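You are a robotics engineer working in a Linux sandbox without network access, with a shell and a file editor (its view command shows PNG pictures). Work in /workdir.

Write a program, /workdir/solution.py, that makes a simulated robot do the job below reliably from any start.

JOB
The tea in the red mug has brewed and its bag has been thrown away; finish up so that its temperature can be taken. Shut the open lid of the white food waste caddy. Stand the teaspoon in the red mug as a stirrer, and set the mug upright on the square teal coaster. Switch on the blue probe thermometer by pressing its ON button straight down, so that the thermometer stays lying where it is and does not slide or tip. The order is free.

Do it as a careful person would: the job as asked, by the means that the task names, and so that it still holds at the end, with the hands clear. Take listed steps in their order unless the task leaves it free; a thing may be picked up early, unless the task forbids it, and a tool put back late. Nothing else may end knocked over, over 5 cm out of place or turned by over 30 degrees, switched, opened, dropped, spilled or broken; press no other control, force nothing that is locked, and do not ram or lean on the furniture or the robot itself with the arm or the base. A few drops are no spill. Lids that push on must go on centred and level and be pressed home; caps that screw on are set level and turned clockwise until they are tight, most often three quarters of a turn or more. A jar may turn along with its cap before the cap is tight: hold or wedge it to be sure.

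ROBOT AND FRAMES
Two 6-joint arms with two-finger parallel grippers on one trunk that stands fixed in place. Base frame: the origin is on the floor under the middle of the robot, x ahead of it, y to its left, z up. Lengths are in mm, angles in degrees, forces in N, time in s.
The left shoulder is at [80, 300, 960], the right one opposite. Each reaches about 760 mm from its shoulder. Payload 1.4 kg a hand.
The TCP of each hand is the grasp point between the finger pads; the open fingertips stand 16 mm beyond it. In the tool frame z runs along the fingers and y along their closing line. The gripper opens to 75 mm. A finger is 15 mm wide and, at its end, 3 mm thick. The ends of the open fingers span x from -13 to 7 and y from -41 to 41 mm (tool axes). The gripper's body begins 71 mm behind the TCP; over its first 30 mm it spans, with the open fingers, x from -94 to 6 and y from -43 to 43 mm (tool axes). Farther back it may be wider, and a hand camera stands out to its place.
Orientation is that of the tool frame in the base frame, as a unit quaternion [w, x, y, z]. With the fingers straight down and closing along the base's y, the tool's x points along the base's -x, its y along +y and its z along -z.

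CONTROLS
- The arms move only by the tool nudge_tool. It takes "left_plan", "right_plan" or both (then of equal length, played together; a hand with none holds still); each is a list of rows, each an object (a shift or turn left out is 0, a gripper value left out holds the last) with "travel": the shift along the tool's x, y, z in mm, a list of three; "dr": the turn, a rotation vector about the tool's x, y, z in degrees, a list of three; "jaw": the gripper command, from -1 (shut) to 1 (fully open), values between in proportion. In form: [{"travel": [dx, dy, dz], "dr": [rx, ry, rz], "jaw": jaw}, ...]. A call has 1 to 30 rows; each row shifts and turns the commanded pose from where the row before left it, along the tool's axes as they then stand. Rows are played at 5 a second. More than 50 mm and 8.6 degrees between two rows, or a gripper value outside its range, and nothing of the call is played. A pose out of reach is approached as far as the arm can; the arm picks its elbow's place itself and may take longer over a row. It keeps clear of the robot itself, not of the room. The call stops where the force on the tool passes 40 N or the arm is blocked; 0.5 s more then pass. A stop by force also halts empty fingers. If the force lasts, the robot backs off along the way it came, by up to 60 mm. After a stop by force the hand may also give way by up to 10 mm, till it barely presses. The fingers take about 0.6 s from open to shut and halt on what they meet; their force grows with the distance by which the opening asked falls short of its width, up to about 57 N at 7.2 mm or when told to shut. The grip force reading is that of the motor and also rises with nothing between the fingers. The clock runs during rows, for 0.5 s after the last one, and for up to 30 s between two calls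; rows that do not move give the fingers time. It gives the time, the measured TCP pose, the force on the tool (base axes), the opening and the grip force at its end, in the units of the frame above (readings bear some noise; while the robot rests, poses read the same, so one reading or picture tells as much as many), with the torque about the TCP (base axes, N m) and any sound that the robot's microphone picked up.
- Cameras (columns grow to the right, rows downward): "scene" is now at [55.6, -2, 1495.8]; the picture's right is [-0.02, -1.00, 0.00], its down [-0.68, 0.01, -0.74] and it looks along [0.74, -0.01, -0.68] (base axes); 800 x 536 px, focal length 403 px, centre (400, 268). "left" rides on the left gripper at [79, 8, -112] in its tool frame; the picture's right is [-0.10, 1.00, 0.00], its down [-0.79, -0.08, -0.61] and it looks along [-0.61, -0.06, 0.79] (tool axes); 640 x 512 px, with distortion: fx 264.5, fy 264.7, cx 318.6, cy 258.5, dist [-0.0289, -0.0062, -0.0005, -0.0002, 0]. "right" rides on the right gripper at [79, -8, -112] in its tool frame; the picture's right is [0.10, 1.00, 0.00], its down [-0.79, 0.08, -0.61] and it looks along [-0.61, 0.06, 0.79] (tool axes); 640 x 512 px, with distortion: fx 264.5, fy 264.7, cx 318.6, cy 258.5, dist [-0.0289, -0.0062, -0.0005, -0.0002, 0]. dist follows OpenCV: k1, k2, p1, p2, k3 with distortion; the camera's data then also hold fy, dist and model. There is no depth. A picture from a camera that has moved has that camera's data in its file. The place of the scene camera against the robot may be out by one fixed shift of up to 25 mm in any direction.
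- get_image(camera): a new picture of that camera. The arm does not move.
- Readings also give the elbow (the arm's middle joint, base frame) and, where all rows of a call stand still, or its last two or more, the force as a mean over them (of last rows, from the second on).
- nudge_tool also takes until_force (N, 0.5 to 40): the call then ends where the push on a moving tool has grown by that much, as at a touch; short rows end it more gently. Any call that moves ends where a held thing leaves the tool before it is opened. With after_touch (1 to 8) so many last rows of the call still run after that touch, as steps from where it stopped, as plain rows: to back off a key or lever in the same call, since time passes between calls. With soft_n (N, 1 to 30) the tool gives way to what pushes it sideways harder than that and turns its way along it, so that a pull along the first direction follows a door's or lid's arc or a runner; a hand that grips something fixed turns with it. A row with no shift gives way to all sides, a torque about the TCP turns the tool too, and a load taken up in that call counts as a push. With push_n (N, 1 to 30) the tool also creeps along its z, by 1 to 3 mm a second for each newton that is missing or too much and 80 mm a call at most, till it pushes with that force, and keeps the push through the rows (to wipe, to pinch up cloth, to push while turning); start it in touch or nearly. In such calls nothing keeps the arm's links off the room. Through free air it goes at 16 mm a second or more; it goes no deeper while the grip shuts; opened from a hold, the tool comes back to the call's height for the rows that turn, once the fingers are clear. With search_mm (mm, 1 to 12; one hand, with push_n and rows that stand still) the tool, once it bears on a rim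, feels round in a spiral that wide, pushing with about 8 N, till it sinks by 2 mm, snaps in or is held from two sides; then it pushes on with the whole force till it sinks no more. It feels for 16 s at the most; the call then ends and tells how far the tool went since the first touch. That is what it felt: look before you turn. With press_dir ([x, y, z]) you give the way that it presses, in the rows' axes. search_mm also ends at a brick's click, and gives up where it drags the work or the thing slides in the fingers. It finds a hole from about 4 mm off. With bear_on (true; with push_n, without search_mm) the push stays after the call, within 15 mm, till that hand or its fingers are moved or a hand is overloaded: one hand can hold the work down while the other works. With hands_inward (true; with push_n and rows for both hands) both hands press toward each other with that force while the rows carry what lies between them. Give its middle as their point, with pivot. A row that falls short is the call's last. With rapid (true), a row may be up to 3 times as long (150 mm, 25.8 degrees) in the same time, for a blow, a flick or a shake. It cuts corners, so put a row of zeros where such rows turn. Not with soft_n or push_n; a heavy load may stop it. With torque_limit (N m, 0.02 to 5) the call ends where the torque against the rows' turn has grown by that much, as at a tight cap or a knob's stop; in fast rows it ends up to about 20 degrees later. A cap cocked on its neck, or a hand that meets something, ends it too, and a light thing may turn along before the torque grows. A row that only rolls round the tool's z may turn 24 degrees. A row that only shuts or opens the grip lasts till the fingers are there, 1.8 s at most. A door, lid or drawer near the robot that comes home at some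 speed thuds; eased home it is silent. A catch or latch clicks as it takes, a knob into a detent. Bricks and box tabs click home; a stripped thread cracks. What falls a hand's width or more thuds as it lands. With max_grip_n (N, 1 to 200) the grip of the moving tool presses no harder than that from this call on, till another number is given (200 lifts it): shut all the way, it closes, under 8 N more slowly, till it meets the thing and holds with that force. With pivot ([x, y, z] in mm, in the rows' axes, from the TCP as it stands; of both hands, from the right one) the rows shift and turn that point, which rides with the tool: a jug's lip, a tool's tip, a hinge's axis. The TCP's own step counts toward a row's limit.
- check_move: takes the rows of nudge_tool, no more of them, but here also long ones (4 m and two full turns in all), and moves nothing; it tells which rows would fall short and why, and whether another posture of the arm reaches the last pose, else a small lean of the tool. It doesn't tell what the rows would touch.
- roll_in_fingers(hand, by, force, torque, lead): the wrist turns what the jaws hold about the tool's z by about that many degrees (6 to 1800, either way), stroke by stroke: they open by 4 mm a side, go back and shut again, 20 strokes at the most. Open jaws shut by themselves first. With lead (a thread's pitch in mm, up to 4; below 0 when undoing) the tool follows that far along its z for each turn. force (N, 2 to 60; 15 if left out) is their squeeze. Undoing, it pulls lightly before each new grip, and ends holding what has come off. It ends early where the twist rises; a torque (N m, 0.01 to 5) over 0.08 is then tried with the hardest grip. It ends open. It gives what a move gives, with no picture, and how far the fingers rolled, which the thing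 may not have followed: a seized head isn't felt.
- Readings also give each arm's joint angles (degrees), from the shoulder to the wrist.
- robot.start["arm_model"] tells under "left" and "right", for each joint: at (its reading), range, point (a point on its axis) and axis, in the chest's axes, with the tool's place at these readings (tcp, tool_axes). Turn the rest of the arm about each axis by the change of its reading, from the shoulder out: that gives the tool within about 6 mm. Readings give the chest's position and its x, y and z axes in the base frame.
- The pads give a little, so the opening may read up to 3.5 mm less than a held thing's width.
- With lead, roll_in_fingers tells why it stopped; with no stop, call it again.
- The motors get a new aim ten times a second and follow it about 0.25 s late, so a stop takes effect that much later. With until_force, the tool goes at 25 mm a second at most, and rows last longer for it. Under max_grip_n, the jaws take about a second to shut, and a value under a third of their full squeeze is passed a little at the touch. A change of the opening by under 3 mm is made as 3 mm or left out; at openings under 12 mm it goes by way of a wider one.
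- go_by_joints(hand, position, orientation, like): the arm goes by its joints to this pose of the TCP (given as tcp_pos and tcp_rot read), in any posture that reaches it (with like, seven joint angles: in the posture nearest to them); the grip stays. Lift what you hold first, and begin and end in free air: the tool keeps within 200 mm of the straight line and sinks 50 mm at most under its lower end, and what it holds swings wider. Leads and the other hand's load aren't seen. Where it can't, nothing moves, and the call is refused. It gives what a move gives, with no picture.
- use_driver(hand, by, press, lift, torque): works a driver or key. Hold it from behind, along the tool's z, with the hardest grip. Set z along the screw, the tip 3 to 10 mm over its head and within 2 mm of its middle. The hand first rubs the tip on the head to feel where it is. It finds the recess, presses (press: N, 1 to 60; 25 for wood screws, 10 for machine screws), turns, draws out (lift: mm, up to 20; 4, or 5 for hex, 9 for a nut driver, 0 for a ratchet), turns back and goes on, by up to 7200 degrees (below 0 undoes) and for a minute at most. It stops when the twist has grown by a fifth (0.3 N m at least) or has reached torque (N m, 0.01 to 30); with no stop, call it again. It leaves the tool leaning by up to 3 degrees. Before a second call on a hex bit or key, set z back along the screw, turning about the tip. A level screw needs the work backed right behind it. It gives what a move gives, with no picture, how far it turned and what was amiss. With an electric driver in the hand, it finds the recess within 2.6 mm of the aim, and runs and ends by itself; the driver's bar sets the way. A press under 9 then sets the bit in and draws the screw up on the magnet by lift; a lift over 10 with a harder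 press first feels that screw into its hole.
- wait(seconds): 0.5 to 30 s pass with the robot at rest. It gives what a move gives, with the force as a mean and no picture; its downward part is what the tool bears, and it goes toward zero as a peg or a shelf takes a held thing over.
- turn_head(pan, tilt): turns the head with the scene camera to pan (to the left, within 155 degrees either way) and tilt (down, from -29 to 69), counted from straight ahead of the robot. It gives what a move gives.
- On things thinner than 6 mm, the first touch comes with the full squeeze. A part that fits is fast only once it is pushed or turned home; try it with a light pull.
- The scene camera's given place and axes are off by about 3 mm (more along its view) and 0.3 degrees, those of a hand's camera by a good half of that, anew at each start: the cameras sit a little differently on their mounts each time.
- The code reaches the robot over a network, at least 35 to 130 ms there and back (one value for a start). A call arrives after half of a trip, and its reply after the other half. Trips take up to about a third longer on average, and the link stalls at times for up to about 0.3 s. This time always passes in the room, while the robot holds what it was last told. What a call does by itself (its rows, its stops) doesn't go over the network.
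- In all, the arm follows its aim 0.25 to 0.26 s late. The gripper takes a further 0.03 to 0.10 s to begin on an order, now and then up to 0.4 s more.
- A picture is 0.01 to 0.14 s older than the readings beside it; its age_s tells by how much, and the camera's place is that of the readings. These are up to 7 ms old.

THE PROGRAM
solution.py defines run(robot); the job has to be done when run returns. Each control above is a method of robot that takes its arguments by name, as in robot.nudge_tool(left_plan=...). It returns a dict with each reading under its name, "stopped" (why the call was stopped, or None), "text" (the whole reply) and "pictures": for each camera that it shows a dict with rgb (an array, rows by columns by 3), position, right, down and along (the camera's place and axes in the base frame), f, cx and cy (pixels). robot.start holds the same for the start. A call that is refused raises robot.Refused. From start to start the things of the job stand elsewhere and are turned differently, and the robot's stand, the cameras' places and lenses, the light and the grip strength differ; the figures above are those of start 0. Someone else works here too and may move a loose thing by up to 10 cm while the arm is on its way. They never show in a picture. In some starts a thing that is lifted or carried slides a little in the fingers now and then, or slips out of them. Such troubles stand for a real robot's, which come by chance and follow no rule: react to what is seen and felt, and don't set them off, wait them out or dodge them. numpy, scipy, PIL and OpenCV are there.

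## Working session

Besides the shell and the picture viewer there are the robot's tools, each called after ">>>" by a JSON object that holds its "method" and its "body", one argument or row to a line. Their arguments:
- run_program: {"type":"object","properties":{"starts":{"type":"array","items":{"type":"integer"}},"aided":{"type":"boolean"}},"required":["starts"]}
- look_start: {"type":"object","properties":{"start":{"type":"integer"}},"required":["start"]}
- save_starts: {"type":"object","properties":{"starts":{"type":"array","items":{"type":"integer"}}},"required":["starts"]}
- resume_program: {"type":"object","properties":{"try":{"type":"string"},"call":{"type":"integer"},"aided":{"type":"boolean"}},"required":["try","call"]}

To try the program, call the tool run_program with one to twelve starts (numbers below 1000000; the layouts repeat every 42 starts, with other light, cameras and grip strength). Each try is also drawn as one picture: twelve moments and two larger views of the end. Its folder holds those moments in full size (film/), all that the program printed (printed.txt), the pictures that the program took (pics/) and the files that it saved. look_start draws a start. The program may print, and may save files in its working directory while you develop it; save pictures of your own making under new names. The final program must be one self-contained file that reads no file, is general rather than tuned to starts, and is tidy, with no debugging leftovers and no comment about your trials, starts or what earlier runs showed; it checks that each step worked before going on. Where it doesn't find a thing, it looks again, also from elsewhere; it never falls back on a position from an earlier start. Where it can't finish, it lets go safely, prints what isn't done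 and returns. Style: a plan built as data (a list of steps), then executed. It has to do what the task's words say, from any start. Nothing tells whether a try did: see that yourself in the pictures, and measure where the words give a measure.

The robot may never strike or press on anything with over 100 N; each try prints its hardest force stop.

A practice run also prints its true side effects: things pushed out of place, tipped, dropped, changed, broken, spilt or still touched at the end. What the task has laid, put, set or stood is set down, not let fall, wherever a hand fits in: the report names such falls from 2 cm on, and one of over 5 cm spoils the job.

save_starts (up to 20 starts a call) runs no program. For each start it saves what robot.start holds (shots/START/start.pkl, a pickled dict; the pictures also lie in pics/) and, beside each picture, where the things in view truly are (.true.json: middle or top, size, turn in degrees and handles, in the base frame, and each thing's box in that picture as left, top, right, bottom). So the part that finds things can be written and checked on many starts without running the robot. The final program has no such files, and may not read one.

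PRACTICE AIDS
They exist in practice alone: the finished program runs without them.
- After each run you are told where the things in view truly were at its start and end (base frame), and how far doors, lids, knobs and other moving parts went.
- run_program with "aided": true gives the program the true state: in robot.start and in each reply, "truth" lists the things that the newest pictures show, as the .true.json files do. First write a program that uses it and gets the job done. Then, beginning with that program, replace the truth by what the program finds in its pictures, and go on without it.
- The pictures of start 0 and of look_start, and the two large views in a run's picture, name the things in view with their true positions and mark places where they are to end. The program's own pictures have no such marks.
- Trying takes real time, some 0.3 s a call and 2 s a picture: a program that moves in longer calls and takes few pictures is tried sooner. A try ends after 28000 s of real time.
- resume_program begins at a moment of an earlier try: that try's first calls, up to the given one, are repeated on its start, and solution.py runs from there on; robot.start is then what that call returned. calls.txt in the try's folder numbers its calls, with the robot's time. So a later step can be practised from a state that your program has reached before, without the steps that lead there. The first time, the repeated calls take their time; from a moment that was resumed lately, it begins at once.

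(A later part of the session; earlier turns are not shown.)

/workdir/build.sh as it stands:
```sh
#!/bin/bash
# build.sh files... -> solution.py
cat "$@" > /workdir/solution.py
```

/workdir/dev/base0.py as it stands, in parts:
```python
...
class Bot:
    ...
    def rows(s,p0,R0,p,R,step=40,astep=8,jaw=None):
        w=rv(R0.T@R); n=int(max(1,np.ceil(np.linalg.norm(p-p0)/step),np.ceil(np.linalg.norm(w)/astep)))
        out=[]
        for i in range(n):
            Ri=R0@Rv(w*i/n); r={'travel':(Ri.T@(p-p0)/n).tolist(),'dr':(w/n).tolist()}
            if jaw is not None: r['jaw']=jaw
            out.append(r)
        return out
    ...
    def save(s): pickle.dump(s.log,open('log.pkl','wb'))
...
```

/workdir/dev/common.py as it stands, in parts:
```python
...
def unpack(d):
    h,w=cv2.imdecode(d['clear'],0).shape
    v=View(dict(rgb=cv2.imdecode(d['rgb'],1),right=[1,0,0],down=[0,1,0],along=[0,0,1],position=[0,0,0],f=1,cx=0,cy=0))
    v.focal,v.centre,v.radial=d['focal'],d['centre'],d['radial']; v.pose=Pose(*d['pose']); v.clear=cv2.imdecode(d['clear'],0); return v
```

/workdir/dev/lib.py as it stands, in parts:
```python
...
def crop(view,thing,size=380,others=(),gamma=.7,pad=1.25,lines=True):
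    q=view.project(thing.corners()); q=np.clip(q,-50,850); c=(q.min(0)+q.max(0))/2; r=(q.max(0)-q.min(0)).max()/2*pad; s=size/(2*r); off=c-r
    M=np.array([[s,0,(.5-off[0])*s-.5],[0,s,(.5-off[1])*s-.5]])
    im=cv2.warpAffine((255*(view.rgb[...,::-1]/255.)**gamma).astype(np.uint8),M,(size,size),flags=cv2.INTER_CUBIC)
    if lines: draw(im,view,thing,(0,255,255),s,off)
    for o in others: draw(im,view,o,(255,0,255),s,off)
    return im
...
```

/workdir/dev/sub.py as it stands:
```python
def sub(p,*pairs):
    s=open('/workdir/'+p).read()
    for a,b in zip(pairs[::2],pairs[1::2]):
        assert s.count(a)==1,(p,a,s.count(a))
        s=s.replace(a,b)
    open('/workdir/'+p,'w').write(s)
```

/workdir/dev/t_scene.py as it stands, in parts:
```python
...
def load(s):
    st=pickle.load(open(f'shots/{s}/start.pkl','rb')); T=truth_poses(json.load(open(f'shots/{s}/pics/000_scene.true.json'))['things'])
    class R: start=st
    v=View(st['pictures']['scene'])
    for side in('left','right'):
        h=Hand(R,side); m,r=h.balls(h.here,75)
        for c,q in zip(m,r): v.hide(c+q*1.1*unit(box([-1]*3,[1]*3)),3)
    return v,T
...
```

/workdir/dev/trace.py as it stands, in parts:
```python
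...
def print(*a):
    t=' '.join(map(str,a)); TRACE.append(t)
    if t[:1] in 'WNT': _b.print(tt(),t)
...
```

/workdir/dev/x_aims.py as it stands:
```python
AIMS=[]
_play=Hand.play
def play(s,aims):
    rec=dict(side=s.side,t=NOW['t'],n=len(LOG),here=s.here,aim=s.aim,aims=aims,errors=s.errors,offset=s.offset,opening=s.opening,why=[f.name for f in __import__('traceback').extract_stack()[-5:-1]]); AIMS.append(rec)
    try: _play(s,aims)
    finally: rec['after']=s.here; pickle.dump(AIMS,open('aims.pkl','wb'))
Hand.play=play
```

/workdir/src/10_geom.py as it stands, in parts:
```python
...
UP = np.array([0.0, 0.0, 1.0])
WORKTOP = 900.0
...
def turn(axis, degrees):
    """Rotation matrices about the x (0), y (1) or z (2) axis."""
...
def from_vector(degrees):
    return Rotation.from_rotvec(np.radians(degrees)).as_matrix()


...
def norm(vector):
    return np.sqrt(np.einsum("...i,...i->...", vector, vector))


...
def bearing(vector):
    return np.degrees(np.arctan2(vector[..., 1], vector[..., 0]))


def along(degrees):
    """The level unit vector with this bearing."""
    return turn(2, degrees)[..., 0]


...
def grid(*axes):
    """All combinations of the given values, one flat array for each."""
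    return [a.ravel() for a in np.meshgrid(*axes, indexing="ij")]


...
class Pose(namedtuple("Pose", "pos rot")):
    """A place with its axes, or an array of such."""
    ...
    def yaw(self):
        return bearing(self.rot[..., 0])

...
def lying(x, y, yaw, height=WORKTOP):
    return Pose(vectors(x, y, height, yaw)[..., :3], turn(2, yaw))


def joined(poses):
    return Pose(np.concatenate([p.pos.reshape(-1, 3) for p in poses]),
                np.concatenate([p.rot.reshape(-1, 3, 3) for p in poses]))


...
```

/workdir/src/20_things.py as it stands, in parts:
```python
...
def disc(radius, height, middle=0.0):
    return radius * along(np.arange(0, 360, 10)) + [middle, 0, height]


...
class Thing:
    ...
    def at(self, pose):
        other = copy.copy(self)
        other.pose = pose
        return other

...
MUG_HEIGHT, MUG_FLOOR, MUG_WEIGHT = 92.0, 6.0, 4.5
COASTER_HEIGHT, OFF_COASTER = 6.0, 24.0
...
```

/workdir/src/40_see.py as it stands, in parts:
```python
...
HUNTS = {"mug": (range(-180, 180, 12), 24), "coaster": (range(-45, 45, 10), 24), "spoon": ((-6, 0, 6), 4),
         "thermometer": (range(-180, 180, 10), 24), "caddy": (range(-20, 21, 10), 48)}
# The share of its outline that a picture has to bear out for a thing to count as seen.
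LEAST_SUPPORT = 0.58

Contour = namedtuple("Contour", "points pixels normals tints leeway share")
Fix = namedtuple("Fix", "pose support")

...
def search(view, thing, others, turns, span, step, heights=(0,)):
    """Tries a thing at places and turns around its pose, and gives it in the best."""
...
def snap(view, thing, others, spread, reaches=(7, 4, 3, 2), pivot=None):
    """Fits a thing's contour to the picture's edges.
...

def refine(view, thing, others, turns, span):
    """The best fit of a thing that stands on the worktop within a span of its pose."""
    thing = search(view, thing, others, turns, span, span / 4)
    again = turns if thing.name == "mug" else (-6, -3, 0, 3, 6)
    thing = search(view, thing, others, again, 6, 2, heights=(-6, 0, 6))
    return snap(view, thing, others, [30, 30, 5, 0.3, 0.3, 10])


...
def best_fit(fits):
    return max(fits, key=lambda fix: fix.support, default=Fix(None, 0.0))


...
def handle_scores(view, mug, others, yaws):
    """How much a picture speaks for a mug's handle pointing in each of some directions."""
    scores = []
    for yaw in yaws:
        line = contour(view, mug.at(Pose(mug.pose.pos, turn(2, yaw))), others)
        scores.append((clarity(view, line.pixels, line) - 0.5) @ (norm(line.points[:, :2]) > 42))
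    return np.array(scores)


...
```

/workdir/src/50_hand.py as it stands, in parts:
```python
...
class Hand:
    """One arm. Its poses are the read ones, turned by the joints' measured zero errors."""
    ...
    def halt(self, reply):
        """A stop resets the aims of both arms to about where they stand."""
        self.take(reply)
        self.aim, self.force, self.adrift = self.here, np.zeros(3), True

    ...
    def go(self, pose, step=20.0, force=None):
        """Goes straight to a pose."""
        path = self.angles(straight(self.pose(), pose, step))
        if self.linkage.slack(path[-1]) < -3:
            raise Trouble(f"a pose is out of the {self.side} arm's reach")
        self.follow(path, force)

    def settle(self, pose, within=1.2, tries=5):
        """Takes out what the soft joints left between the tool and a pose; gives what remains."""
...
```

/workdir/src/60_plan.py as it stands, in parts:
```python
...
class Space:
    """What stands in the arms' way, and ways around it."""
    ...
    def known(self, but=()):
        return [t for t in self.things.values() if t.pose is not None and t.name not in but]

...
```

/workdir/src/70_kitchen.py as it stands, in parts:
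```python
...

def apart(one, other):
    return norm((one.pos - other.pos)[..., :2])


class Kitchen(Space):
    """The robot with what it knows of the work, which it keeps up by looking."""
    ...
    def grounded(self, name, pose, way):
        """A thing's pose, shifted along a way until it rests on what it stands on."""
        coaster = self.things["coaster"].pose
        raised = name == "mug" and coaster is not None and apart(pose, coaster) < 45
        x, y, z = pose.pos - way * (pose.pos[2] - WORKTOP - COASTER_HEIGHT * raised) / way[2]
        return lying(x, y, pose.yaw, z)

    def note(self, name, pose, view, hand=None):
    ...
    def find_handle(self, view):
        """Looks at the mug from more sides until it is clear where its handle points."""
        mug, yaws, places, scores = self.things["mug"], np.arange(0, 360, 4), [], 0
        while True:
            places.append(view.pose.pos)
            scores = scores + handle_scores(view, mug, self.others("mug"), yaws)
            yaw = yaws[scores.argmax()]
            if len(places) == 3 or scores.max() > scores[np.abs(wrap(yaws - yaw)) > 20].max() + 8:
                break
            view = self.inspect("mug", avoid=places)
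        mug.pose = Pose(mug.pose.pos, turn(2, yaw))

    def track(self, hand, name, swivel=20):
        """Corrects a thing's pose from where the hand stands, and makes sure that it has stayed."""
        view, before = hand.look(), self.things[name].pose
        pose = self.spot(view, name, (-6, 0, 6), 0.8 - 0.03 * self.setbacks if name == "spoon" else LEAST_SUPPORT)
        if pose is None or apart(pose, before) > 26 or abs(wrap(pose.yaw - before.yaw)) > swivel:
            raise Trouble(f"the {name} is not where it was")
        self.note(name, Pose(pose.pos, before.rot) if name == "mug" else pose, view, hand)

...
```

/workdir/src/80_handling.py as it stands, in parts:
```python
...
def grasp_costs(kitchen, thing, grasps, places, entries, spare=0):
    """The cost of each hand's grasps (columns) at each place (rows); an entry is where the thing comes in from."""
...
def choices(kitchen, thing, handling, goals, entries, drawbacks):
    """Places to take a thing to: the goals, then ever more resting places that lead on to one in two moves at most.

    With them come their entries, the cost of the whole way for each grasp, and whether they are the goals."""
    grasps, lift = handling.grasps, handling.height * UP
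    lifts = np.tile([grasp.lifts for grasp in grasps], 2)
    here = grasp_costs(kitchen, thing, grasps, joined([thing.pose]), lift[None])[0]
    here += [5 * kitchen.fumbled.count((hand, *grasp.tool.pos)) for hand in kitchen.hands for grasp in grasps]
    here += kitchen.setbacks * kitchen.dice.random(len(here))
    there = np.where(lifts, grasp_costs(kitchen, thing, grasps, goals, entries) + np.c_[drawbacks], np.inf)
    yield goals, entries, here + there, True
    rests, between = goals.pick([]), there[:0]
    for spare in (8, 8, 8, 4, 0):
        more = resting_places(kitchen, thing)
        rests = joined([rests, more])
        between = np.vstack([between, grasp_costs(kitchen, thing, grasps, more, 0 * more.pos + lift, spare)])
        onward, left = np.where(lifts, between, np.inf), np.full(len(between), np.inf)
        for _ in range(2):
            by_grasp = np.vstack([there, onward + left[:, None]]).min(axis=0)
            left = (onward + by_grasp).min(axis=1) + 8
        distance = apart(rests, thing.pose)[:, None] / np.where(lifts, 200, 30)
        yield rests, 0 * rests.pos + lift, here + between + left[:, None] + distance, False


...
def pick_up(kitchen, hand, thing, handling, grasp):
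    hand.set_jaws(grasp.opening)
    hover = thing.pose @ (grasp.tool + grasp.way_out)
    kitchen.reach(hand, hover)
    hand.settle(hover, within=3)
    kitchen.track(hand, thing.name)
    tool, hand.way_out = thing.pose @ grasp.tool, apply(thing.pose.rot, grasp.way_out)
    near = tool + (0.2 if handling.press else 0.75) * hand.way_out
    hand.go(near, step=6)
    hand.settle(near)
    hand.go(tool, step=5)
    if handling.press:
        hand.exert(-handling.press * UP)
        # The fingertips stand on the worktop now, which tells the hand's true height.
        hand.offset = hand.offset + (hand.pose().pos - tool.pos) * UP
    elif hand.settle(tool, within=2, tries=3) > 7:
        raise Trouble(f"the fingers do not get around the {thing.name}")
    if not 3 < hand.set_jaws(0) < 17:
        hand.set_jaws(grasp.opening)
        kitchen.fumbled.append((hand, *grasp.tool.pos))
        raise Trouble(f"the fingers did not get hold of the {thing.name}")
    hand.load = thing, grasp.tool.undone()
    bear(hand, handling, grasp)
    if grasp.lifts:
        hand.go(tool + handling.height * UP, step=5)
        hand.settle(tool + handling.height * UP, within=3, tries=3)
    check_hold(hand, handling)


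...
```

```bash
cd /workdir && python3 - <<'E'
from PIL import Image, ImageDraw
import glob
names=['139_right','146_scene','148_right','152_left','155_right','160_right','164_right','172_right','177_right','179_right','183_right','187_left']
W=Image.new('RGB',(4*400,3*320))
for i,n in enumerate(names):
    im=Image.open(f'runs/043_start8407/pics/{n}.png').convert('RGB')
    if 'scene' in n: im=im.crop((380,160,560,304))
    im=im.resize((400,320),Image.LANCZOS); ImageDraw.Draw(im).text((4,4),n,fill=(0,255,0))
    W.paste(im,((i%4)*400,(i//4)*320))
W.save('/tmp/s.png')
E
cat > solution.py <<'E'
def run(robot):
    for c in ("scene", "right"):
        r = robot.get_image(camera=c)
        for x in r.get("truth", []):
            if x["name"] in ("mug", "coaster"): print(x)
E
```

```text
(no output)
```

View /tmp/s.png

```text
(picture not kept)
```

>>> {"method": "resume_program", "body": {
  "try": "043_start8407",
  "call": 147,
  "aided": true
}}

```text
start 8407: the program ran to its end; ended at 403 s after 2 calls; force stops 0; side effects: none; picture: runs/044_start8407/film.png
truly, at the start (base frame, mm): caddy lid middle [758.0, 250.0, 1155.0], turned to 75.0 degrees (shut 0.0, open 75.0); probe thermometer button middle [538.0, -48.0, 918.0], slid to -0.0 (shut 0.0, open 3.0); teaspoon middle [453.0, 20.0, 905.0], turned 120.0 degrees; mug middle [710.0, 94.0, 946.0], turned -176.0 degrees; coaster middle [699.0, -172.0, 903.0], turned 59.0 degrees; probe thermometer middle [541.0, -139.0, 908.0], turned -88.0 degrees; cleaning cloth middle [571.0, 565.0, 906.0], its own corners [[543.0, 692.0, 904.0], [508.0, 456.0, 904.0], [511.0, 455.0, 906.0], [545.0, 689.0, 906.0]], 56% lying open; food waste caddy middle [710.0, 250.0, 1008.0], turned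 -90.0 degrees; dishwasher door middle [480.0, 500.0, 520.0], turned to -0.0 degrees (shut 0.0, open 88.0)
truly, at the end (base frame, mm): caddy lid middle [709.0, 250.0, 1145.0], turned to -0.0 degrees (shut 0.0, open 75.0); probe thermometer button middle [538.0, -48.0, 918.0], slid to -0.0 (shut 0.0, open 3.0); teaspoon middle [500.0, 83.0, 905.0], turned 107.0 degrees; mug middle [674.0, -104.0, 949.0], turned 106.0 degrees; coaster middle [702.0, -177.0, 903.0], turned 55.0 degrees; probe thermometer middle [541.0, -139.0, 908.0], turned -88.0 degrees; tea towel middle [916.0, -266.0, 901.0], its own corners [[856.0, -88.0, 901.0], [832.0, -428.0, 901.0], [836.0, -430.0, 902.0], [861.0, -92.0, 903.0]], 55% lying open; cleaning cloth middle [571.0, 565.0, 906.0], its own corners [[543.0, 692.0, 904.0], [508.0, 456.0, 904.0], [511.0, 455.0, 906.0], [545.0, 689.0, 906.0]], 56% lying open; food waste caddy middle [710.0, 250.0, 1008.0], turned -90.0 degrees
truly, parts that move: caddy lid turns from 0 (shut) to 75 (open) degrees: 75 at the start, -0 to 75 on the way, -0 at the end; probe thermometer button slides from 0 (shut) to 3 (open) mm: -0 at the start, -0 to -0 on the way, -0 at the end; dishwasher door turns from 0 (shut) to 88 (open) degrees: -0 at the start, -0 to -0 on the way, -0 at the end
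{'name': 'mug', 'centre': [674.0, -104.0, 949.0], 'size': [117.0, 78.0, 92.0], 'yaw': 106.0, 'tilt': 16, 'foot_top_z': [886.0, 1012.0], 'handles': [[660.0, -55.0, 944.0]]}
{'name': 'coaster', 'centre': [702.0, -177.0, 903.0], 'size': [95.0, 95.0, 6.0], 'yaw': 55.0, 'tilt': 0, 'foot_top_z': [900.0, 906.0]}
{'name': 'mug', 'centre': [674.0, -104.0, 949.0], 'size': [117.0, 78.0, 92.0], 'yaw': 106.0, 'tilt': 16, 'foot_top_z': [886.0, 1012.0], 'handles': [[660.0, -55.0, 944.0]]}
{'name': 'coaster', 'centre': [702.0, -177.0, 903.0], 'size': [95.0, 95.0, 6.0], 'yaw': 55.0, 'tilt': 0, 'foot_top_z': [900.0, 906.0]}
```

```bash
cd /workdir && cp old/sol_042_clean.py solution.py
```

```text
(no output)
```

```bash
cd /workdir && sed -n 85,125p src/10_geom.py && sed -n 1,200p src/20_things.py | grep -n "MUG\|COASTER" && cat dev/common.py && ls runs/*/log.pkl | wc -l && nproc
```

```text
def vectors(*components):
    return np.stack(np.broadcast_arrays(*components), axis=-1).astype(float)


def box(low, high):
    return vectors(*grid(*zip(low, high)))


class Pose(namedtuple("Pose", "pos rot")):
    """A place with its axes, or an array of such."""

    def __matmul__(self, other):
        return Pose(self.pos + apply(self.rot, other.pos), self.rot @ other.rot)

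    def __add__(self, shift):
        return Pose(self.pos + shift, self.rot)

    def pick(self, index):
        return Pose(self.pos[index], self.rot[index])

    def undone(self):
        return Pose(-apply(inverse(self.rot), self.pos), inverse(self.rot))

    def carry(self, points):
        """Points given in the pose's own axes, in the base frame."""
        return self.pos[..., None, :] + np.asarray(points, float) @ inverse(self.rot)

    def local(self, points):
        return (points - self.pos) @ self.rot

    @property
    def yaw(self):
        return bearing(self.rot[..., 0])

    @property
    def tilt(self):
        return np.degrees(np.arccos(np.clip(self.rot[..., 2, 2], -1, 1)))


def lying(x, y, yaw, height=WORKTOP):
    return Pose(vectors(x, y, height, yaw)[..., :3], turn(2, yaw))
78:MUG_HEIGHT, MUG_FLOOR, MUG_WEIGHT = 92.0, 6.0, 4.5
79:COASTER_HEIGHT, OFF_COASTER = 6.0, 24.0
84:STIRRER_ROOM = block([-52, -52, MUG_HEIGHT], [52, 52, 140], 52)
91:    body = [Part("red", disc(37, 0), disc(39, 4), disc(39, MUG_HEIGHT)),
92:            Part("white", disc(35, MUG_HEIGHT - 1), disc(35, MUG_HEIGHT + 0.1))]
93:    blocks = [block([-39, -39, 0], [39, 39, MUG_HEIGHT], 39), block([39, -6, 14], [78, 6, 81])]
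99:    low, high = [-47.5, -47.5, 0], [47.5, 47.5, COASTER_HEIGHT]

import pickle
np.set_printoptions(precision=1,suppress=True,linewidth=160)
def truth_poses(truth):
    out={}
    for t in truth:
        n=t['name']; c=np.array(t['centre'],float)
        if n=='mug':
            c=c-19.5*along(t['yaw']); out['mug']=(c[0],c[1],t['yaw'],t['foot_top_z'][0],t['tilt'])
        if n=='probe thermometer': c=c-57.5*along(t['yaw'])
        if n in('coaster','teaspoon','probe thermometer'):
            out[{'teaspoon':'spoon','probe thermometer':'thermometer'}.get(n,n)]=(c[0],c[1],t['yaw'],t['foot_top_z'][0],t['tilt'])
        if n=='food waste caddy': out['caddy']=(c[0],c[1],t['yaw']+90,t['foot_top_z'][0],t['tilt'])
        if n=='caddy lid': out['lid']=t['now']; out.setdefault('caddy',(t['pivot'][0]-30,t['pivot'][1],0,900,0))
    return out
def pack(view):
    d={k:v for k,v in view.__dict__.items() if k in('focal','centre','radial')}
    d['pose']=tuple(view.pose); d['rgb']=cv2.imencode('.png',view.rgb)[1]; d['clear']=cv2.imencode('.png',view.clear)[1]; return d
def unpack(d):
    h,w=cv2.imdecode(d['clear'],0).shape
    v=View(dict(rgb=cv2.imdecode(d['rgb'],1),right=[1,0,0],down=[0,1,0],along=[0,0,1],position=[0,0,0],f=1,cx=0,cy=0))
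    v.focal,v.centre,v.radial=d['focal'],d['centre'],d['radial']; v.pose=Pose(*d['pose']); v.clear=cv2.imdecode(d['clear'],0); return v
100
2
```

>>> {"method": "save_starts", "body": {
  "starts": [8407]
}}

```text
shots/8407: start.pkl, pics/000_scene.true.json, pics/000_right.true.json, pics/000_left.true.json
```

```bash
cd /workdir && python3 - <<'E'
exec(open('dev/sub.py').read())
sub('src/10_geom.py','''    def carry(self, points):
''','''    def facing(self, yaw):
        """The pose turned about its own z to a yaw."""
        return Pose(self.pos, self.rot @ turn(2, yaw - self.yaw))

    def carry(self, points):
''','''def joined(poses):
''','''def upright(pose):
    return lying(*pose.pos[:2], pose.yaw, pose.pos[2])


def apart(one, other):
    return norm((one.pos - other.pos)[..., :2])


def joined(poses):
''')
sub('src/70_kitchen.py','''def apart(one, other):
    return norm((one.pos - other.pos)[..., :2])


''','','''        coaster = self.things["coaster"].pose
        raised = name == "mug" and coaster is not None and apart(pose, coaster) < 45
        x, y, z = pose.pos - way * (pose.pos[2] - WORKTOP - COASTER_HEIGHT * raised) / way[2]
        return lying(x, y, pose.yaw, z)
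''','''        coaster, height = self.things["coaster"].pose, 0.0
        if name == "mug" and pose.tilt > LEAST_LEAN:
            height = MUG_FOOT * np.sin(np.radians(pose.tilt))
        else:
            pose = upright(pose)
            if name == "mug" and coaster is not None and apart(pose, coaster) < 45:
                height = COASTER_HEIGHT
        return pose + way * (WORKTOP + height - pose.pos[2]) / way[2]
''','''        mug.pose = Pose(mug.pose.pos, turn(2, yaw))
''','''        mug.pose = mug.pose.facing(yaw)
''','''Pose(pose.pos, before.rot) if name == "mug" else pose''','''pose.facing(before.yaw) if name == "mug" else pose''')
sub('src/20_things.py','MUG_HEIGHT, MUG_FLOOR, MUG_WEIGHT = 92.0, 6.0, 4.5','MUG_HEIGHT, MUG_FLOOR, MUG_FOOT, MUG_WEIGHT = 92.0, 6.0, 37.0, 4.5',
    'disc(37, 0), disc(39, 4)','disc(MUG_FOOT, 0), disc(39, 4)')
sub('src/40_see.py','''LEAST_SUPPORT = 0.58
''','''LEAST_SUPPORT = 0.58
# The tilt from which a mug counts as leaning.
LEAST_LEAN = 5.0
''','''def refine(view, thing, others, turns, span):
    """The best fit of a thing that stands on the worktop within a span of its pose."""
    thing = search(view, thing, others, turns, span, span / 4)
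    again = turns if thing.name == "mug" else (-6, -3, 0, 3, 6)
    thing = search(view, thing, others, again, 6, 2, heights=(-6, 0, 6))
    return snap(view, thing, others, [30, 30, 5, 0.3, 0.3, 10])
''','''def leaning_fit(view, mug, others, coaster):
    """The best fit of a mug that has one side of its foot on a coaster's edge."""
    waist, fits = mug.pose.pos + MUG_HEIGHT / 2 * UP, []
    for aside, lean in zip(*grid((50, 90, 130), (8, 15))):
        rot = from_vector(lean * along(bearing(waist - coaster.pos) + aside))
        pose = Pose(waist + 4 * UP + rot @ (mug.pose.pos - waist), rot @ mug.pose.rot)
        fits.append(snap(view, mug.at(pose), others, [30, 30, 5, 4, 4, 10], (12, 7, 4, 3, 2)))
    return best_fit(fix for fix in fits if LEAST_LEAN < fix.pose.tilt < 24)


def refine(view, thing, others, turns, span):
    """The best fit of a thing that stands on the worktop within a span of its pose."""
    thing = search(view, thing.at(upright(thing.pose)), others, turns, span, span / 4)
    again = turns if thing.name == "mug" else (-6, -3, 0, 3, 6)
    thing = search(view, thing, others, again, 6, 2, heights=(-6, 0, 6))
    fix = snap(view, thing, others, [30, 30, 5, 0.3, 0.3, 10])
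    for other in others:
        if (thing.name, other.name) == ("mug", "coaster") and 35 < apart(fix.pose, other.pose) < 110:
            leaning = leaning_fit(view, thing.at(fix.pose), others, other.pose)
            if leaning.support > fix.support + 0.1:
                return leaning
    return fix
''','''mug.at(Pose(mug.pose.pos, turn(2, yaw)))''','''mug.at(mug.pose.facing(yaw))''')
sub('src/80_handling.py','''        hand.go(tool + handling.height * UP, step=5)
        hand.settle(tool + handling.height * UP, within=3, tries=3)
''','''        lifted = upright(thing.pose) @ grasp.tool + handling.height * UP
        hand.go(lifted, step=5)
        hand.settle(lifted, within=3, tries=3)
''')
E
cat > dev/t_lean.py <<'E'
# false leans on logged views of upright mugs
import glob,sys
src=''.join(open(f).read() for f in sorted(glob.glob('/workdir/src/*.py')))+open('/workdir/dev/common.py').read()
exec(src)
rng=np.random.default_rng(0); rows=[]
for f in sorted(glob.glob('/workdir/runs/03[3468]*/log.pkl')):
    L=[e for e in pickle.load(open(f,'rb')) if e['poses'].get('mug') and not e['load'] and (e['name']=='mug' and e['why'] in('inspect','track') or e['cam']=='scene')]
    for i in rng.permutation(len(L))[:5]:
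        e=L[i]; v=unpack(e['view']); S=Space()
        for n,p in e['poses'].items(): S.things[n].pose=p and Pose(*p)
        mug=S.things['mug']; others=S.known(but=['mug'])
        fix=refine(v,mug,[o for o in others if o.name!='coaster'],HUNTS['mug'][0],20)
        if fix.support<0.5: continue
        a=rng.random()*360; lf=leaning_fit(v,mug.at(fix.pose),others,fix.pose+60*along(a))
        rows.append((lf.support-fix.support,fix.support,fix.pose.tilt,lf.pose.tilt if lf.pose else 0,e['cam'],e['why'],f.split('/')[-2]))
rows.sort(reverse=True); print(len(rows),'max upright tilt',max(r[2] for r in rows))
for r in rows[:8]: print(np.round(r[:4],2).tolist(),r[4:])
E
time python3 dev/t_lean.py
```

```text
108 max upright tilt 0.3501302654977777
[0.11, 0.78, 0.01, 5.63] ('scene', 'views', '033_start46')
[0.05, 0.9, 0.01, 6.22] ('scene', 'stirrer_is_seen', '033_start46')
[0.05, 0.75, 0.02, 6.96] ('left', 'track', '033_start49')
[0.05, 0.87, 0.01, 6.21] ('scene', 'views', '033_start70')
[0.05, 0.9, 0.0, 5.58] ('scene', 'stirrer_is_seen', '033_start46')
[0.04, 0.73, 0.06, 7.6] ('left', 'track', '033_start84')
[0.04, 0.88, 0.02, 5.47] ('scene', 'views', '033_start106')
[0.04, 0.78, 0.02, 7.28] ('scene', 'survey_worktop', '036_start118')
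real	1m56.513s
user	1m50.912s
sys	0m0.825s
```

```bash
cd /workdir && cat > dev/x_resume.py <<'E'
_run2=run
def run(robot):
    import pickle as _p
    saved=_p.load(open('/workdir/shots/8407/start.pkl','rb'))
    class R:
        start=saved; Refused=robot.Refused
        def __getattr__(s,n): return getattr(robot,n)
    now=robot.wait(seconds=0.5); _i=Hand.__init__
    def init(s,r,side):
        _i(s,r,side); s.halt(now); s.adrift=False
    Hand.__init__=init
    _run2(R())
E
python3 - <<'E'
import pickle,base64,zlib,numpy as np
s=pickle.load(open('/workdir/shots/8407/start.pkl','rb'))
s={k:v for k,v in s.items() if k not in('truth','text')}
s['pictures']={c:{k:(np.zeros((8,8,3),np.uint8).tolist() if k=='rgb' else np.asarray(v).tolist()) for k,v in p.items()} for c,p in s['pictures'].items()}
t=open('/workdir/dev/x_resume.py').read().replace("_p.load(open('/workdir/shots/8407/start.pkl','rb'))",repr(s))
open('/workdir/dev/x_resume.py','w').write(t); print(len(t))
E
./build.sh src/*.py dev/common.py dev/trace.py dev/x_aims.py dev/x_resume.py && python3 -c "exec(open('solution.py').read())"
```

```text
5490
```

>>> {"method": "resume_program", "body": {
  "try": "043_start8407",
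  "call": 145,
  "aided": true
}}

```text
start 8407: the program ran to its end; ended at 1041 s after 312 calls; force stops 0; side effects: none; picture: runs/046_start8407/film.png
truly, at the start (base frame, mm): caddy lid middle [758.0, 250.0, 1155.0], turned to 75.0 degrees (shut 0.0, open 75.0); probe thermometer button middle [538.0, -48.0, 918.0], slid to -0.0 (shut 0.0, open 3.0); teaspoon middle [453.0, 20.0, 905.0], turned 120.0 degrees; mug middle [710.0, 94.0, 946.0], turned -176.0 degrees; coaster middle [699.0, -172.0, 903.0], turned 59.0 degrees; probe thermometer middle [541.0, -139.0, 908.0], turned -88.0 degrees; cleaning cloth middle [571.0, 565.0, 906.0], its own corners [[543.0, 692.0, 904.0], [508.0, 456.0, 904.0], [511.0, 455.0, 906.0], [545.0, 689.0, 906.0]], 56% lying open; food waste caddy middle [710.0, 250.0, 1008.0], turned -90.0 degrees; dishwasher door middle [480.0, 500.0, 520.0], turned to -0.0 degrees (shut 0.0, open 88.0)
truly, at the end (base frame, mm): caddy lid middle [709.0, 250.0, 1145.0], turned to -0.0 degrees (shut 0.0, open 75.0); probe thermometer button middle [538.0, -48.0, 918.0], slid to -0.0 (shut 0.0, open 3.0); teaspoon middle [752.0, -168.0, 977.0], turned -172.0 degrees; mug middle [708.0, -177.0, 952.0], turned -172.0 degrees; coaster middle [724.0, -178.0, 903.0], turned 48.0 degrees; probe thermometer middle [541.0, -139.0, 908.0], turned -88.0 degrees; cleaning cloth middle [571.0, 565.0, 906.0], its own corners [[543.0, 692.0, 904.0], [508.0, 456.0, 904.0], [511.0, 455.0, 906.0], [545.0, 689.0, 906.0]], 56% lying open
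truly, parts that move: caddy lid turns from 0 (shut) to 75 (open) degrees: 75 at the start, -0 to 75 on the way, -0 at the end; probe thermometer button slides from 0 (shut) to 3 (open) mm: -0 at the start, -0 to 3 on the way, -0 at the end; dishwasher door turns from 0 (shut) to 88 (open) degrees: -0 at the start, -0 to -0 on the way, -0 at the end; end cupboard door turns from 0 (shut) to 105 (open) degrees: 0 at the start, 0 to 0 on the way, 0 at the end
 558 While trying to set the mug on the coaster: a pose is out of the right arm's reach
 615 While trying to set the mug on the coaster: a pose is out of the right arm's reach
 672 While trying to set the mug on the coaster: a pose is out of the right arm's reach
1041 The job is done.
```

```bash
cd /workdir && cp old/sol_042_clean.py solution.py; d=$(ls -d runs/*_start8407 | tail -1); echo $d; grep -v "   at \|heard" $d/trace.txt | cut -c1-170 | head -70
```

```text
runs/046_start8407
 427 align [-13.3   9.2   3.6] [array([ 1.3,  2.3, -3.3]), array([ 0.3, -4.1,  1. ])] [array([1.3, 0.3, 2. ]), array([-1.5,  0.8,  2.6])]
 455   #13 inspect caddy r sup 0.85 dz -1 moved 1 err [3, 1, 0] yaw 1 tilt 0/0
 455   lid -0.7 sup 0.76 true -0.0
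 455 EASIEST ['lid'] left p77
 487   #15 inspect caddy l sup 0.90 dz 0 moved 6 err [8, -1, 0] yaw 0 tilt 0/0
 487   lid -0.1 sup 0.75 true -0.0
 497   #17 inspect spoon l sup 0.96 dz 2 moved 2 err [2, -2, 0] yaw 0 tilt 0/0
 509   #19 inspect mug r sup 0.83 dz -1 moved 5 err [16, -9, 25] yaw -83 tilt 17/16
 509   #19 mug_is_on_coaster coaster S sup 1.00 dz -1 moved 4 err [5, -4, 0] yaw -0 tilt 0/0
 509   handle err [16, -9, 25] yaw -4 tilt 17/16
 509 MOVE mug right at [-32. -11.  83.] p68 open 32 lifts True -> [ 707. -181.  906.] yaw 75 p58 final True e53/28
 516   #20 track coaster r sup 1.00 dz -2 moved 1 err [6, -4, 0] yaw -1 tilt 0/0
 520   #21 track mug r sup 0.88 dz 2 moved 1 err [17, -8, 25] yaw -4 tilt 17/16
While trying to set the mug on the coaster: a pose is out of the right arm's reach
 563   #22 glance mug S sup 0.89 dz -13 moved 23 err [10, -8, 21] yaw -3 tilt 13/14
 570   #23 inspect mug r sup 0.85 dz -0 moved 6 err [16, -8, 22] yaw -3 tilt 14/14
 570   #23 mug_is_on_coaster coaster S sup 1.00 dz -1 moved 12 err [7, -4, 0] yaw -0 tilt 0/0
 570   handle err [16, -8, 22] yaw -2 tilt 14/14
 570 MOVE mug right at [-34.  -2.  83.] p68 open 32 lifts True -> [ 705. -181.  906.] yaw 90 p58 final True e46/30
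 575   #24 track coaster r sup 1.00 dz 1 moved 2 err [7, -6, 0] yaw -0 tilt 0/0
 580   #25 track mug r sup 0.85 dz -0 moved 2 err [15, -9, 22] yaw -2 tilt 15/14
While trying to set the mug on the coaster: a pose is out of the right arm's reach
 627   #27 inspect coaster r sup 1.00 dz 1 moved 3 err [5, -3, 0] yaw 0 tilt 0/0
 629   #28 inspect mug r sup 0.84 dz -1 moved 2 err [16, -7, 22] yaw -3 tilt 14/13
 629   #28 mug_is_on_coaster coaster S sup 0.99 dz -0 moved 2 err [7, -3, 0] yaw -0 tilt 0/0
 629   handle err [16, -7, 22] yaw -3 tilt 14/13
 629 MOVE mug right at [-33.   7.  83.] p70 open 32 lifts True -> [ 706. -180.  906.] yaw 105 p58 final True e48/29
 634   #29 track coaster r sup 1.00 dz 1 moved 3 err [6, -6, 0] yaw -0 tilt 0/0
 639   #30 track mug r sup 0.88 dz -1 moved 3 err [15, -10, 23] yaw -3 tilt 15/13
While trying to set the mug on the coaster: a pose is out of the right arm's reach
 677   #31 glance mug S sup 0.88 dz 7 moved 25 err [11, -3, 6] yaw 2 tilt 0/8
 684   #32 inspect coaster r sup 1.00 dz -0 moved 11 err [7, -4, 0] yaw -0 tilt 0/0
 686   #33 inspect mug r sup 0.89 dz 4 moved 6 err [6, -7, 10] yaw -2 tilt 6/8
 686   handle err [6, -7, 10] yaw -6 tilt 6/8
 686 MOVE mug right at [-24.  22.  94.] p72 open 36 lifts False -> [599. 134. 900.] yaw 153 p73 final False e25/43
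 695   #34 track mug r sup 0.86 dz -2 moved 7 err [0, -10, 11] yaw -6 tilt 8/8
 712   #35 hold w 6.1 sup 0.84 shift [ 9. -5.  1.] turn [-5.  2. 29.] z 906 err [9, -12, 12] yaw -6 tilt 6/7
 725   #36 hold w 6.1 sup 0.80 shift [-1.  1.  0.] turn [-4.  4. 24.] z 907 err [10, -1, 14] yaw -10 tilt 6/8
 752   #39 inspect coaster r sup 1.00 dz -3 moved 0 err [6, -4, 0] yaw 1 tilt 0/0
 763   #40 inspect mug l sup 0.76 dz 0 moved 6 err [1, -1, 0] yaw 149 tilt 0/0
 763   handle err [1, -1, 0] yaw 0 tilt 0/0
 763 MOVE mug left at [ -9. -33.  89.] p66 open 32 lifts False -> [621.  64. 900.] yaw -135 p66 final False e79/48
 774   #41 track mug l sup 0.74 dz 0 moved 3 err [4, -3, 0] yaw 0 tilt 0/0
 784   #42 hold w 8.1 sup 0.68 shift [-4.  2. -1.] turn [-2. -0.  4.] z 901 err [2, -5, 2] yaw -1 tilt 2/2
 790   #43 hold w 7.5 sup 0.71 shift [-0.  1.  1.] turn [2. 0. 0.] z 904 err [4, -3, 7] yaw -1 tilt 1/3
 815   #46 inspect coaster r sup 1.00 dz 0 moved 1 err [6, -5, 0] yaw 0 tilt 0/0
 825   #47 inspect mug l sup 0.85 dz -1 moved 3 err [3, -5, 0] yaw 3 tilt 0/0
 825   handle err [3, -5, 0] yaw 5 tilt 0/0
 825 MOVE mug right at [59. -0. 76.] p59 open 40 lifts True -> [ 730. -183.  906.] yaw -173 p59 final True e46/52
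 840   #48 track mug r sup 0.85 dz 4 moved 4 err [3, -2, 0] yaw 5 tilt 0/0
 851   #49 hold w 10.4 sup 0.84 shift [ 0. -2. -1.] turn [-0. -0.  1.] z 914 err [5, -1, 3] yaw 2 tilt 0/2
 858   #50 hold w 10.4 sup 0.80 shift [ 1. -0.  0.] turn [-1. -0. -1.] z 930 err [7, -7, 2] yaw -0 tilt 1/1
 879   #53 inspect mug r sup 0.78 dz -2 moved 5 err [7, -3, 0] yaw 21 tilt 0/0
 879   #53 mug_is_on_coaster coaster S sup 0.99 dz -4 moved 2 err [2, -4, 0] yaw 0 tilt 0/0
 891   #55 inspect spoon l sup 0.97 dz 1 moved 0 err [2, -2, 0] yaw 0 tilt 0/0
 891 MOVE spoon right at [ 6.  6. 15.] p29 open 24 lifts True -> [ 477. -152.  900.] yaw 89 p29 final False e45/94
 904   #56 track spoon r sup 0.98 dz 2 moved 2 err [4, -3, 0] yaw -0 tilt 0/0
 918   #57 hold w 7.0 sup 0.00 shift [0. 0. 0.] turn [0. 0. 0.] z 927 err [4, -6, 3] yaw -1 tilt 0/8
 924   #58 hold w 7.0 sup 0.00 shift [0. 0. 0.] turn [0. 0. 0.] z 925 err [2, -8, 0] yaw -2 tilt 0/8
 944   #61 inspect spoon r sup 0.98 dz -9 moved 4 err [3, -3, 0] yaw 1 tilt 0/0
 944 MOVE spoon right at [-48.   0.  16.] p0 open 30 lifts True -> [ 742. -176.  979.] yaw -107 p90 final True e58/64
 952   #62 track spoon r sup 0.93 dz -0 moved 3 err [3, -6, 0] yaw -0 tilt 0/0
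 965   #63 hold w 11.3 sup 0.92 shift [-2. -2. -1.] turn [-2.  1. -1.] z 926 err [3, -6, 0] yaw 0 tilt 1/2
 972   #64 hold w 11.3 sup 0.87 shift [0. 0. 0.] turn [-0. -0.  0.] z 1100 err [9, -5, 70] yaw 6 tilt 89/88
 993   #68 stirrer lining 36
1003   #69 inspect mug r sup 0.85 dz -1 moved 3 err [5, -1, 0] yaw -0 tilt 0/0
1003   #69 stirrer lining 252
1017   #71 inspect thermometer r sup 0.96 dz -0 moved 2 err [5, -3, 0] yaw -0 tilt 0/0
1017 EASIEST ['thermometer', 'worktop'] right p23
1022   #72 track thermometer r sup 0.97 dz -1 moved 2 err [5, -5, 0] yaw -0 tilt 0/0
```

```bash
cd /workdir && python3 - <<'E'
exec(open('dev/sub.py').read())
sub('src/80_handling.py','''    here = grasp_costs(kitchen, thing, grasps, joined([thing.pose]), lift[None])[0]
''','''    here = grasp_costs(kitchen, thing, grasps, joined([thing.pose, upright(thing.pose)]), lift[None]).max(axis=0)
''')
E
./build.sh src/*.py dev/common.py dev/trace.py dev/x_aims.py dev/x_resume.py && python3 -c "exec(open('solution.py').read())" && awk 'length>120' src/*.py | wc -l; timeout 300 python3 dev/t_plan.py '[7,19]' 1 2>&1 | tail -12
```

```text
0
 7 | L(60,p66 handle e51/63)>629,-23,121 R(-33,p58 e49/37)>p58 | R(8,p16 cant12 e51/82)>472,-169,92 R(-48,p0 e62/69)>p90 5s
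19 | L(1,p73 drag short e32/76)>610,-12,-77 R(-25,p58 e50/43)>p58 | L(-4,p40 e40/51)>481,-10,93 R(-44,p10 e46/74)>p80 5s
```

>>> {"method": "resume_program", "body": {
  "try": "043_start8407",
  "call": 145,
  "aided": true
}}

```text
start 8407: the program ran to its end; ended at 711 s after 160 calls; force stops 0; side effects: none; picture: runs/047_start8407/film.png
truly, at the start (base frame, mm): caddy lid middle [758.0, 250.0, 1155.0], turned to 75.0 degrees (shut 0.0, open 75.0); probe thermometer button middle [538.0, -48.0, 918.0], slid to -0.0 (shut 0.0, open 3.0); teaspoon middle [453.0, 20.0, 905.0], turned 120.0 degrees; mug middle [710.0, 94.0, 946.0], turned -176.0 degrees; coaster middle [699.0, -172.0, 903.0], turned 59.0 degrees; probe thermometer middle [541.0, -139.0, 908.0], turned -88.0 degrees; cleaning cloth middle [571.0, 565.0, 906.0], its own corners [[543.0, 692.0, 904.0], [508.0, 456.0, 904.0], [511.0, 455.0, 906.0], [545.0, 689.0, 906.0]], 56% lying open; food waste caddy middle [710.0, 250.0, 1008.0], turned -90.0 degrees; dishwasher door middle [480.0, 500.0, 520.0], turned to -0.0 degrees (shut 0.0, open 88.0)
truly, at the end (base frame, mm): caddy lid middle [709.0, 250.0, 1145.0], turned to -0.0 degrees (shut 0.0, open 75.0); probe thermometer button middle [538.0, -48.0, 918.0], slid to -0.0 (shut 0.0, open 3.0); teaspoon middle [692.0, -180.0, 968.0], turned 17.0 degrees; mug middle [698.0, -158.0, 952.0], turned 107.0 degrees; coaster middle [704.0, -178.0, 903.0], turned 54.0 degrees; probe thermometer middle [541.0, -139.0, 908.0], turned -88.0 degrees; cleaning cloth middle [571.0, 565.0, 906.0], its own corners [[543.0, 692.0, 904.0], [508.0, 456.0, 904.0], [511.0, 455.0, 906.0], [545.0, 689.0, 906.0]], 56% lying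 open
truly, parts that move: caddy lid turns from 0 (shut) to 75 (open) degrees: 75 at the start, -0 to 75 on the way, -0 at the end; probe thermometer button slides from 0 (shut) to 3 (open) mm: -0 at the start, -0 to 3 on the way, -0 at the end; dishwasher door turns from 0 (shut) to 88 (open) degrees: -0 at the start, -0 to -0 on the way, -0 at the end; end cupboard door turns from 0 (shut) to 105 (open) degrees: 0 at the start, 0 to 0 on the way, 0 at the end
 711 The job is done.
```

```bash
cd /workdir && cp old/sol_042_clean.py solution.py; d=$(ls -d runs/*_start8407 | tail -1); echo $d; grep -v "   at \|heard" $d/trace.txt | grep "mug\|While\|hold" | cut -c1-170 | head -40
```

```text
runs/047_start8407
 509   #19 inspect mug r sup 0.79 dz -0 moved 5 err [16, -9, 21] yaw -44 tilt 12/16
 509   #19 mug_is_on_coaster coaster S sup 1.00 dz -1 moved 3 err [5, -5, 0] yaw -0 tilt 0/0
 509 MOVE mug right at [-33.   7.  83.] p66 open 32 lifts True -> [ 707. -182.  906.] yaw 105 p58 final True e47/28
 520   #21 track mug r sup 0.84 dz 2 moved 2 err [16, -11, 25] yaw -2 tilt 18/16
 540   #22 hold w 8.4 sup 0.87 shift [ 0. -2. -0.] turn [ 1.  1. -4.] z 930 err [6, -7, 8] yaw -3 tilt 1/2
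 544   #23 hold w 8.4 sup 0.86 shift [-0. -1.  0.] turn [-0.  0.  0.] z 917 err [5, -8, 8] yaw -2 tilt 1/2
 571   #26 inspect mug r sup 0.92 dz 0 moved 4 err [8, -3, 0] yaw -3 tilt 0/0
 571   #26 mug_is_on_coaster coaster S sup 0.99 dz -1 moved 3 err [4, -4, 0] yaw 0 tilt 0/0
 604   #30 hold w 8.4 sup 0.90 shift [-3.  1.  0.] turn [1. 1. 0.] z 929 err [0, -2, 2] yaw -1 tilt 1/2
 607   #31 hold w 8.4 sup 0.55 shift [0. 0. 0.] turn [0. 0. 0.] z 929 err [0, -2, 4] yaw -1 tilt 0/1
 647   #36 hold w 11.3 sup 0.91 shift [ 2. -1. -1.] turn [-1. -2.  1.] z 928 err [3, -6, 0] yaw 0 tilt 2/0
 654   #37 hold w 11.3 sup 0.86 shift [ 1. -0. -1.] turn [-0.  0. -0.] z 1105 err [8, -6, 69] yaw -1 tilt 98/99
```

```bash
cd /workdir && ./build.sh src/*.py && rm -rf old/src_048 && cp -r src old/src_048 && cp solution.py old/sol_048_clean.py && wc -l solution.py && python3 -m pyflakes solution.py 2>&1 | head; ls runs | grep -c start126[0-9][0-9]
```

```text
1808 solution.py
python3.13: No module named pyflakes
0
```

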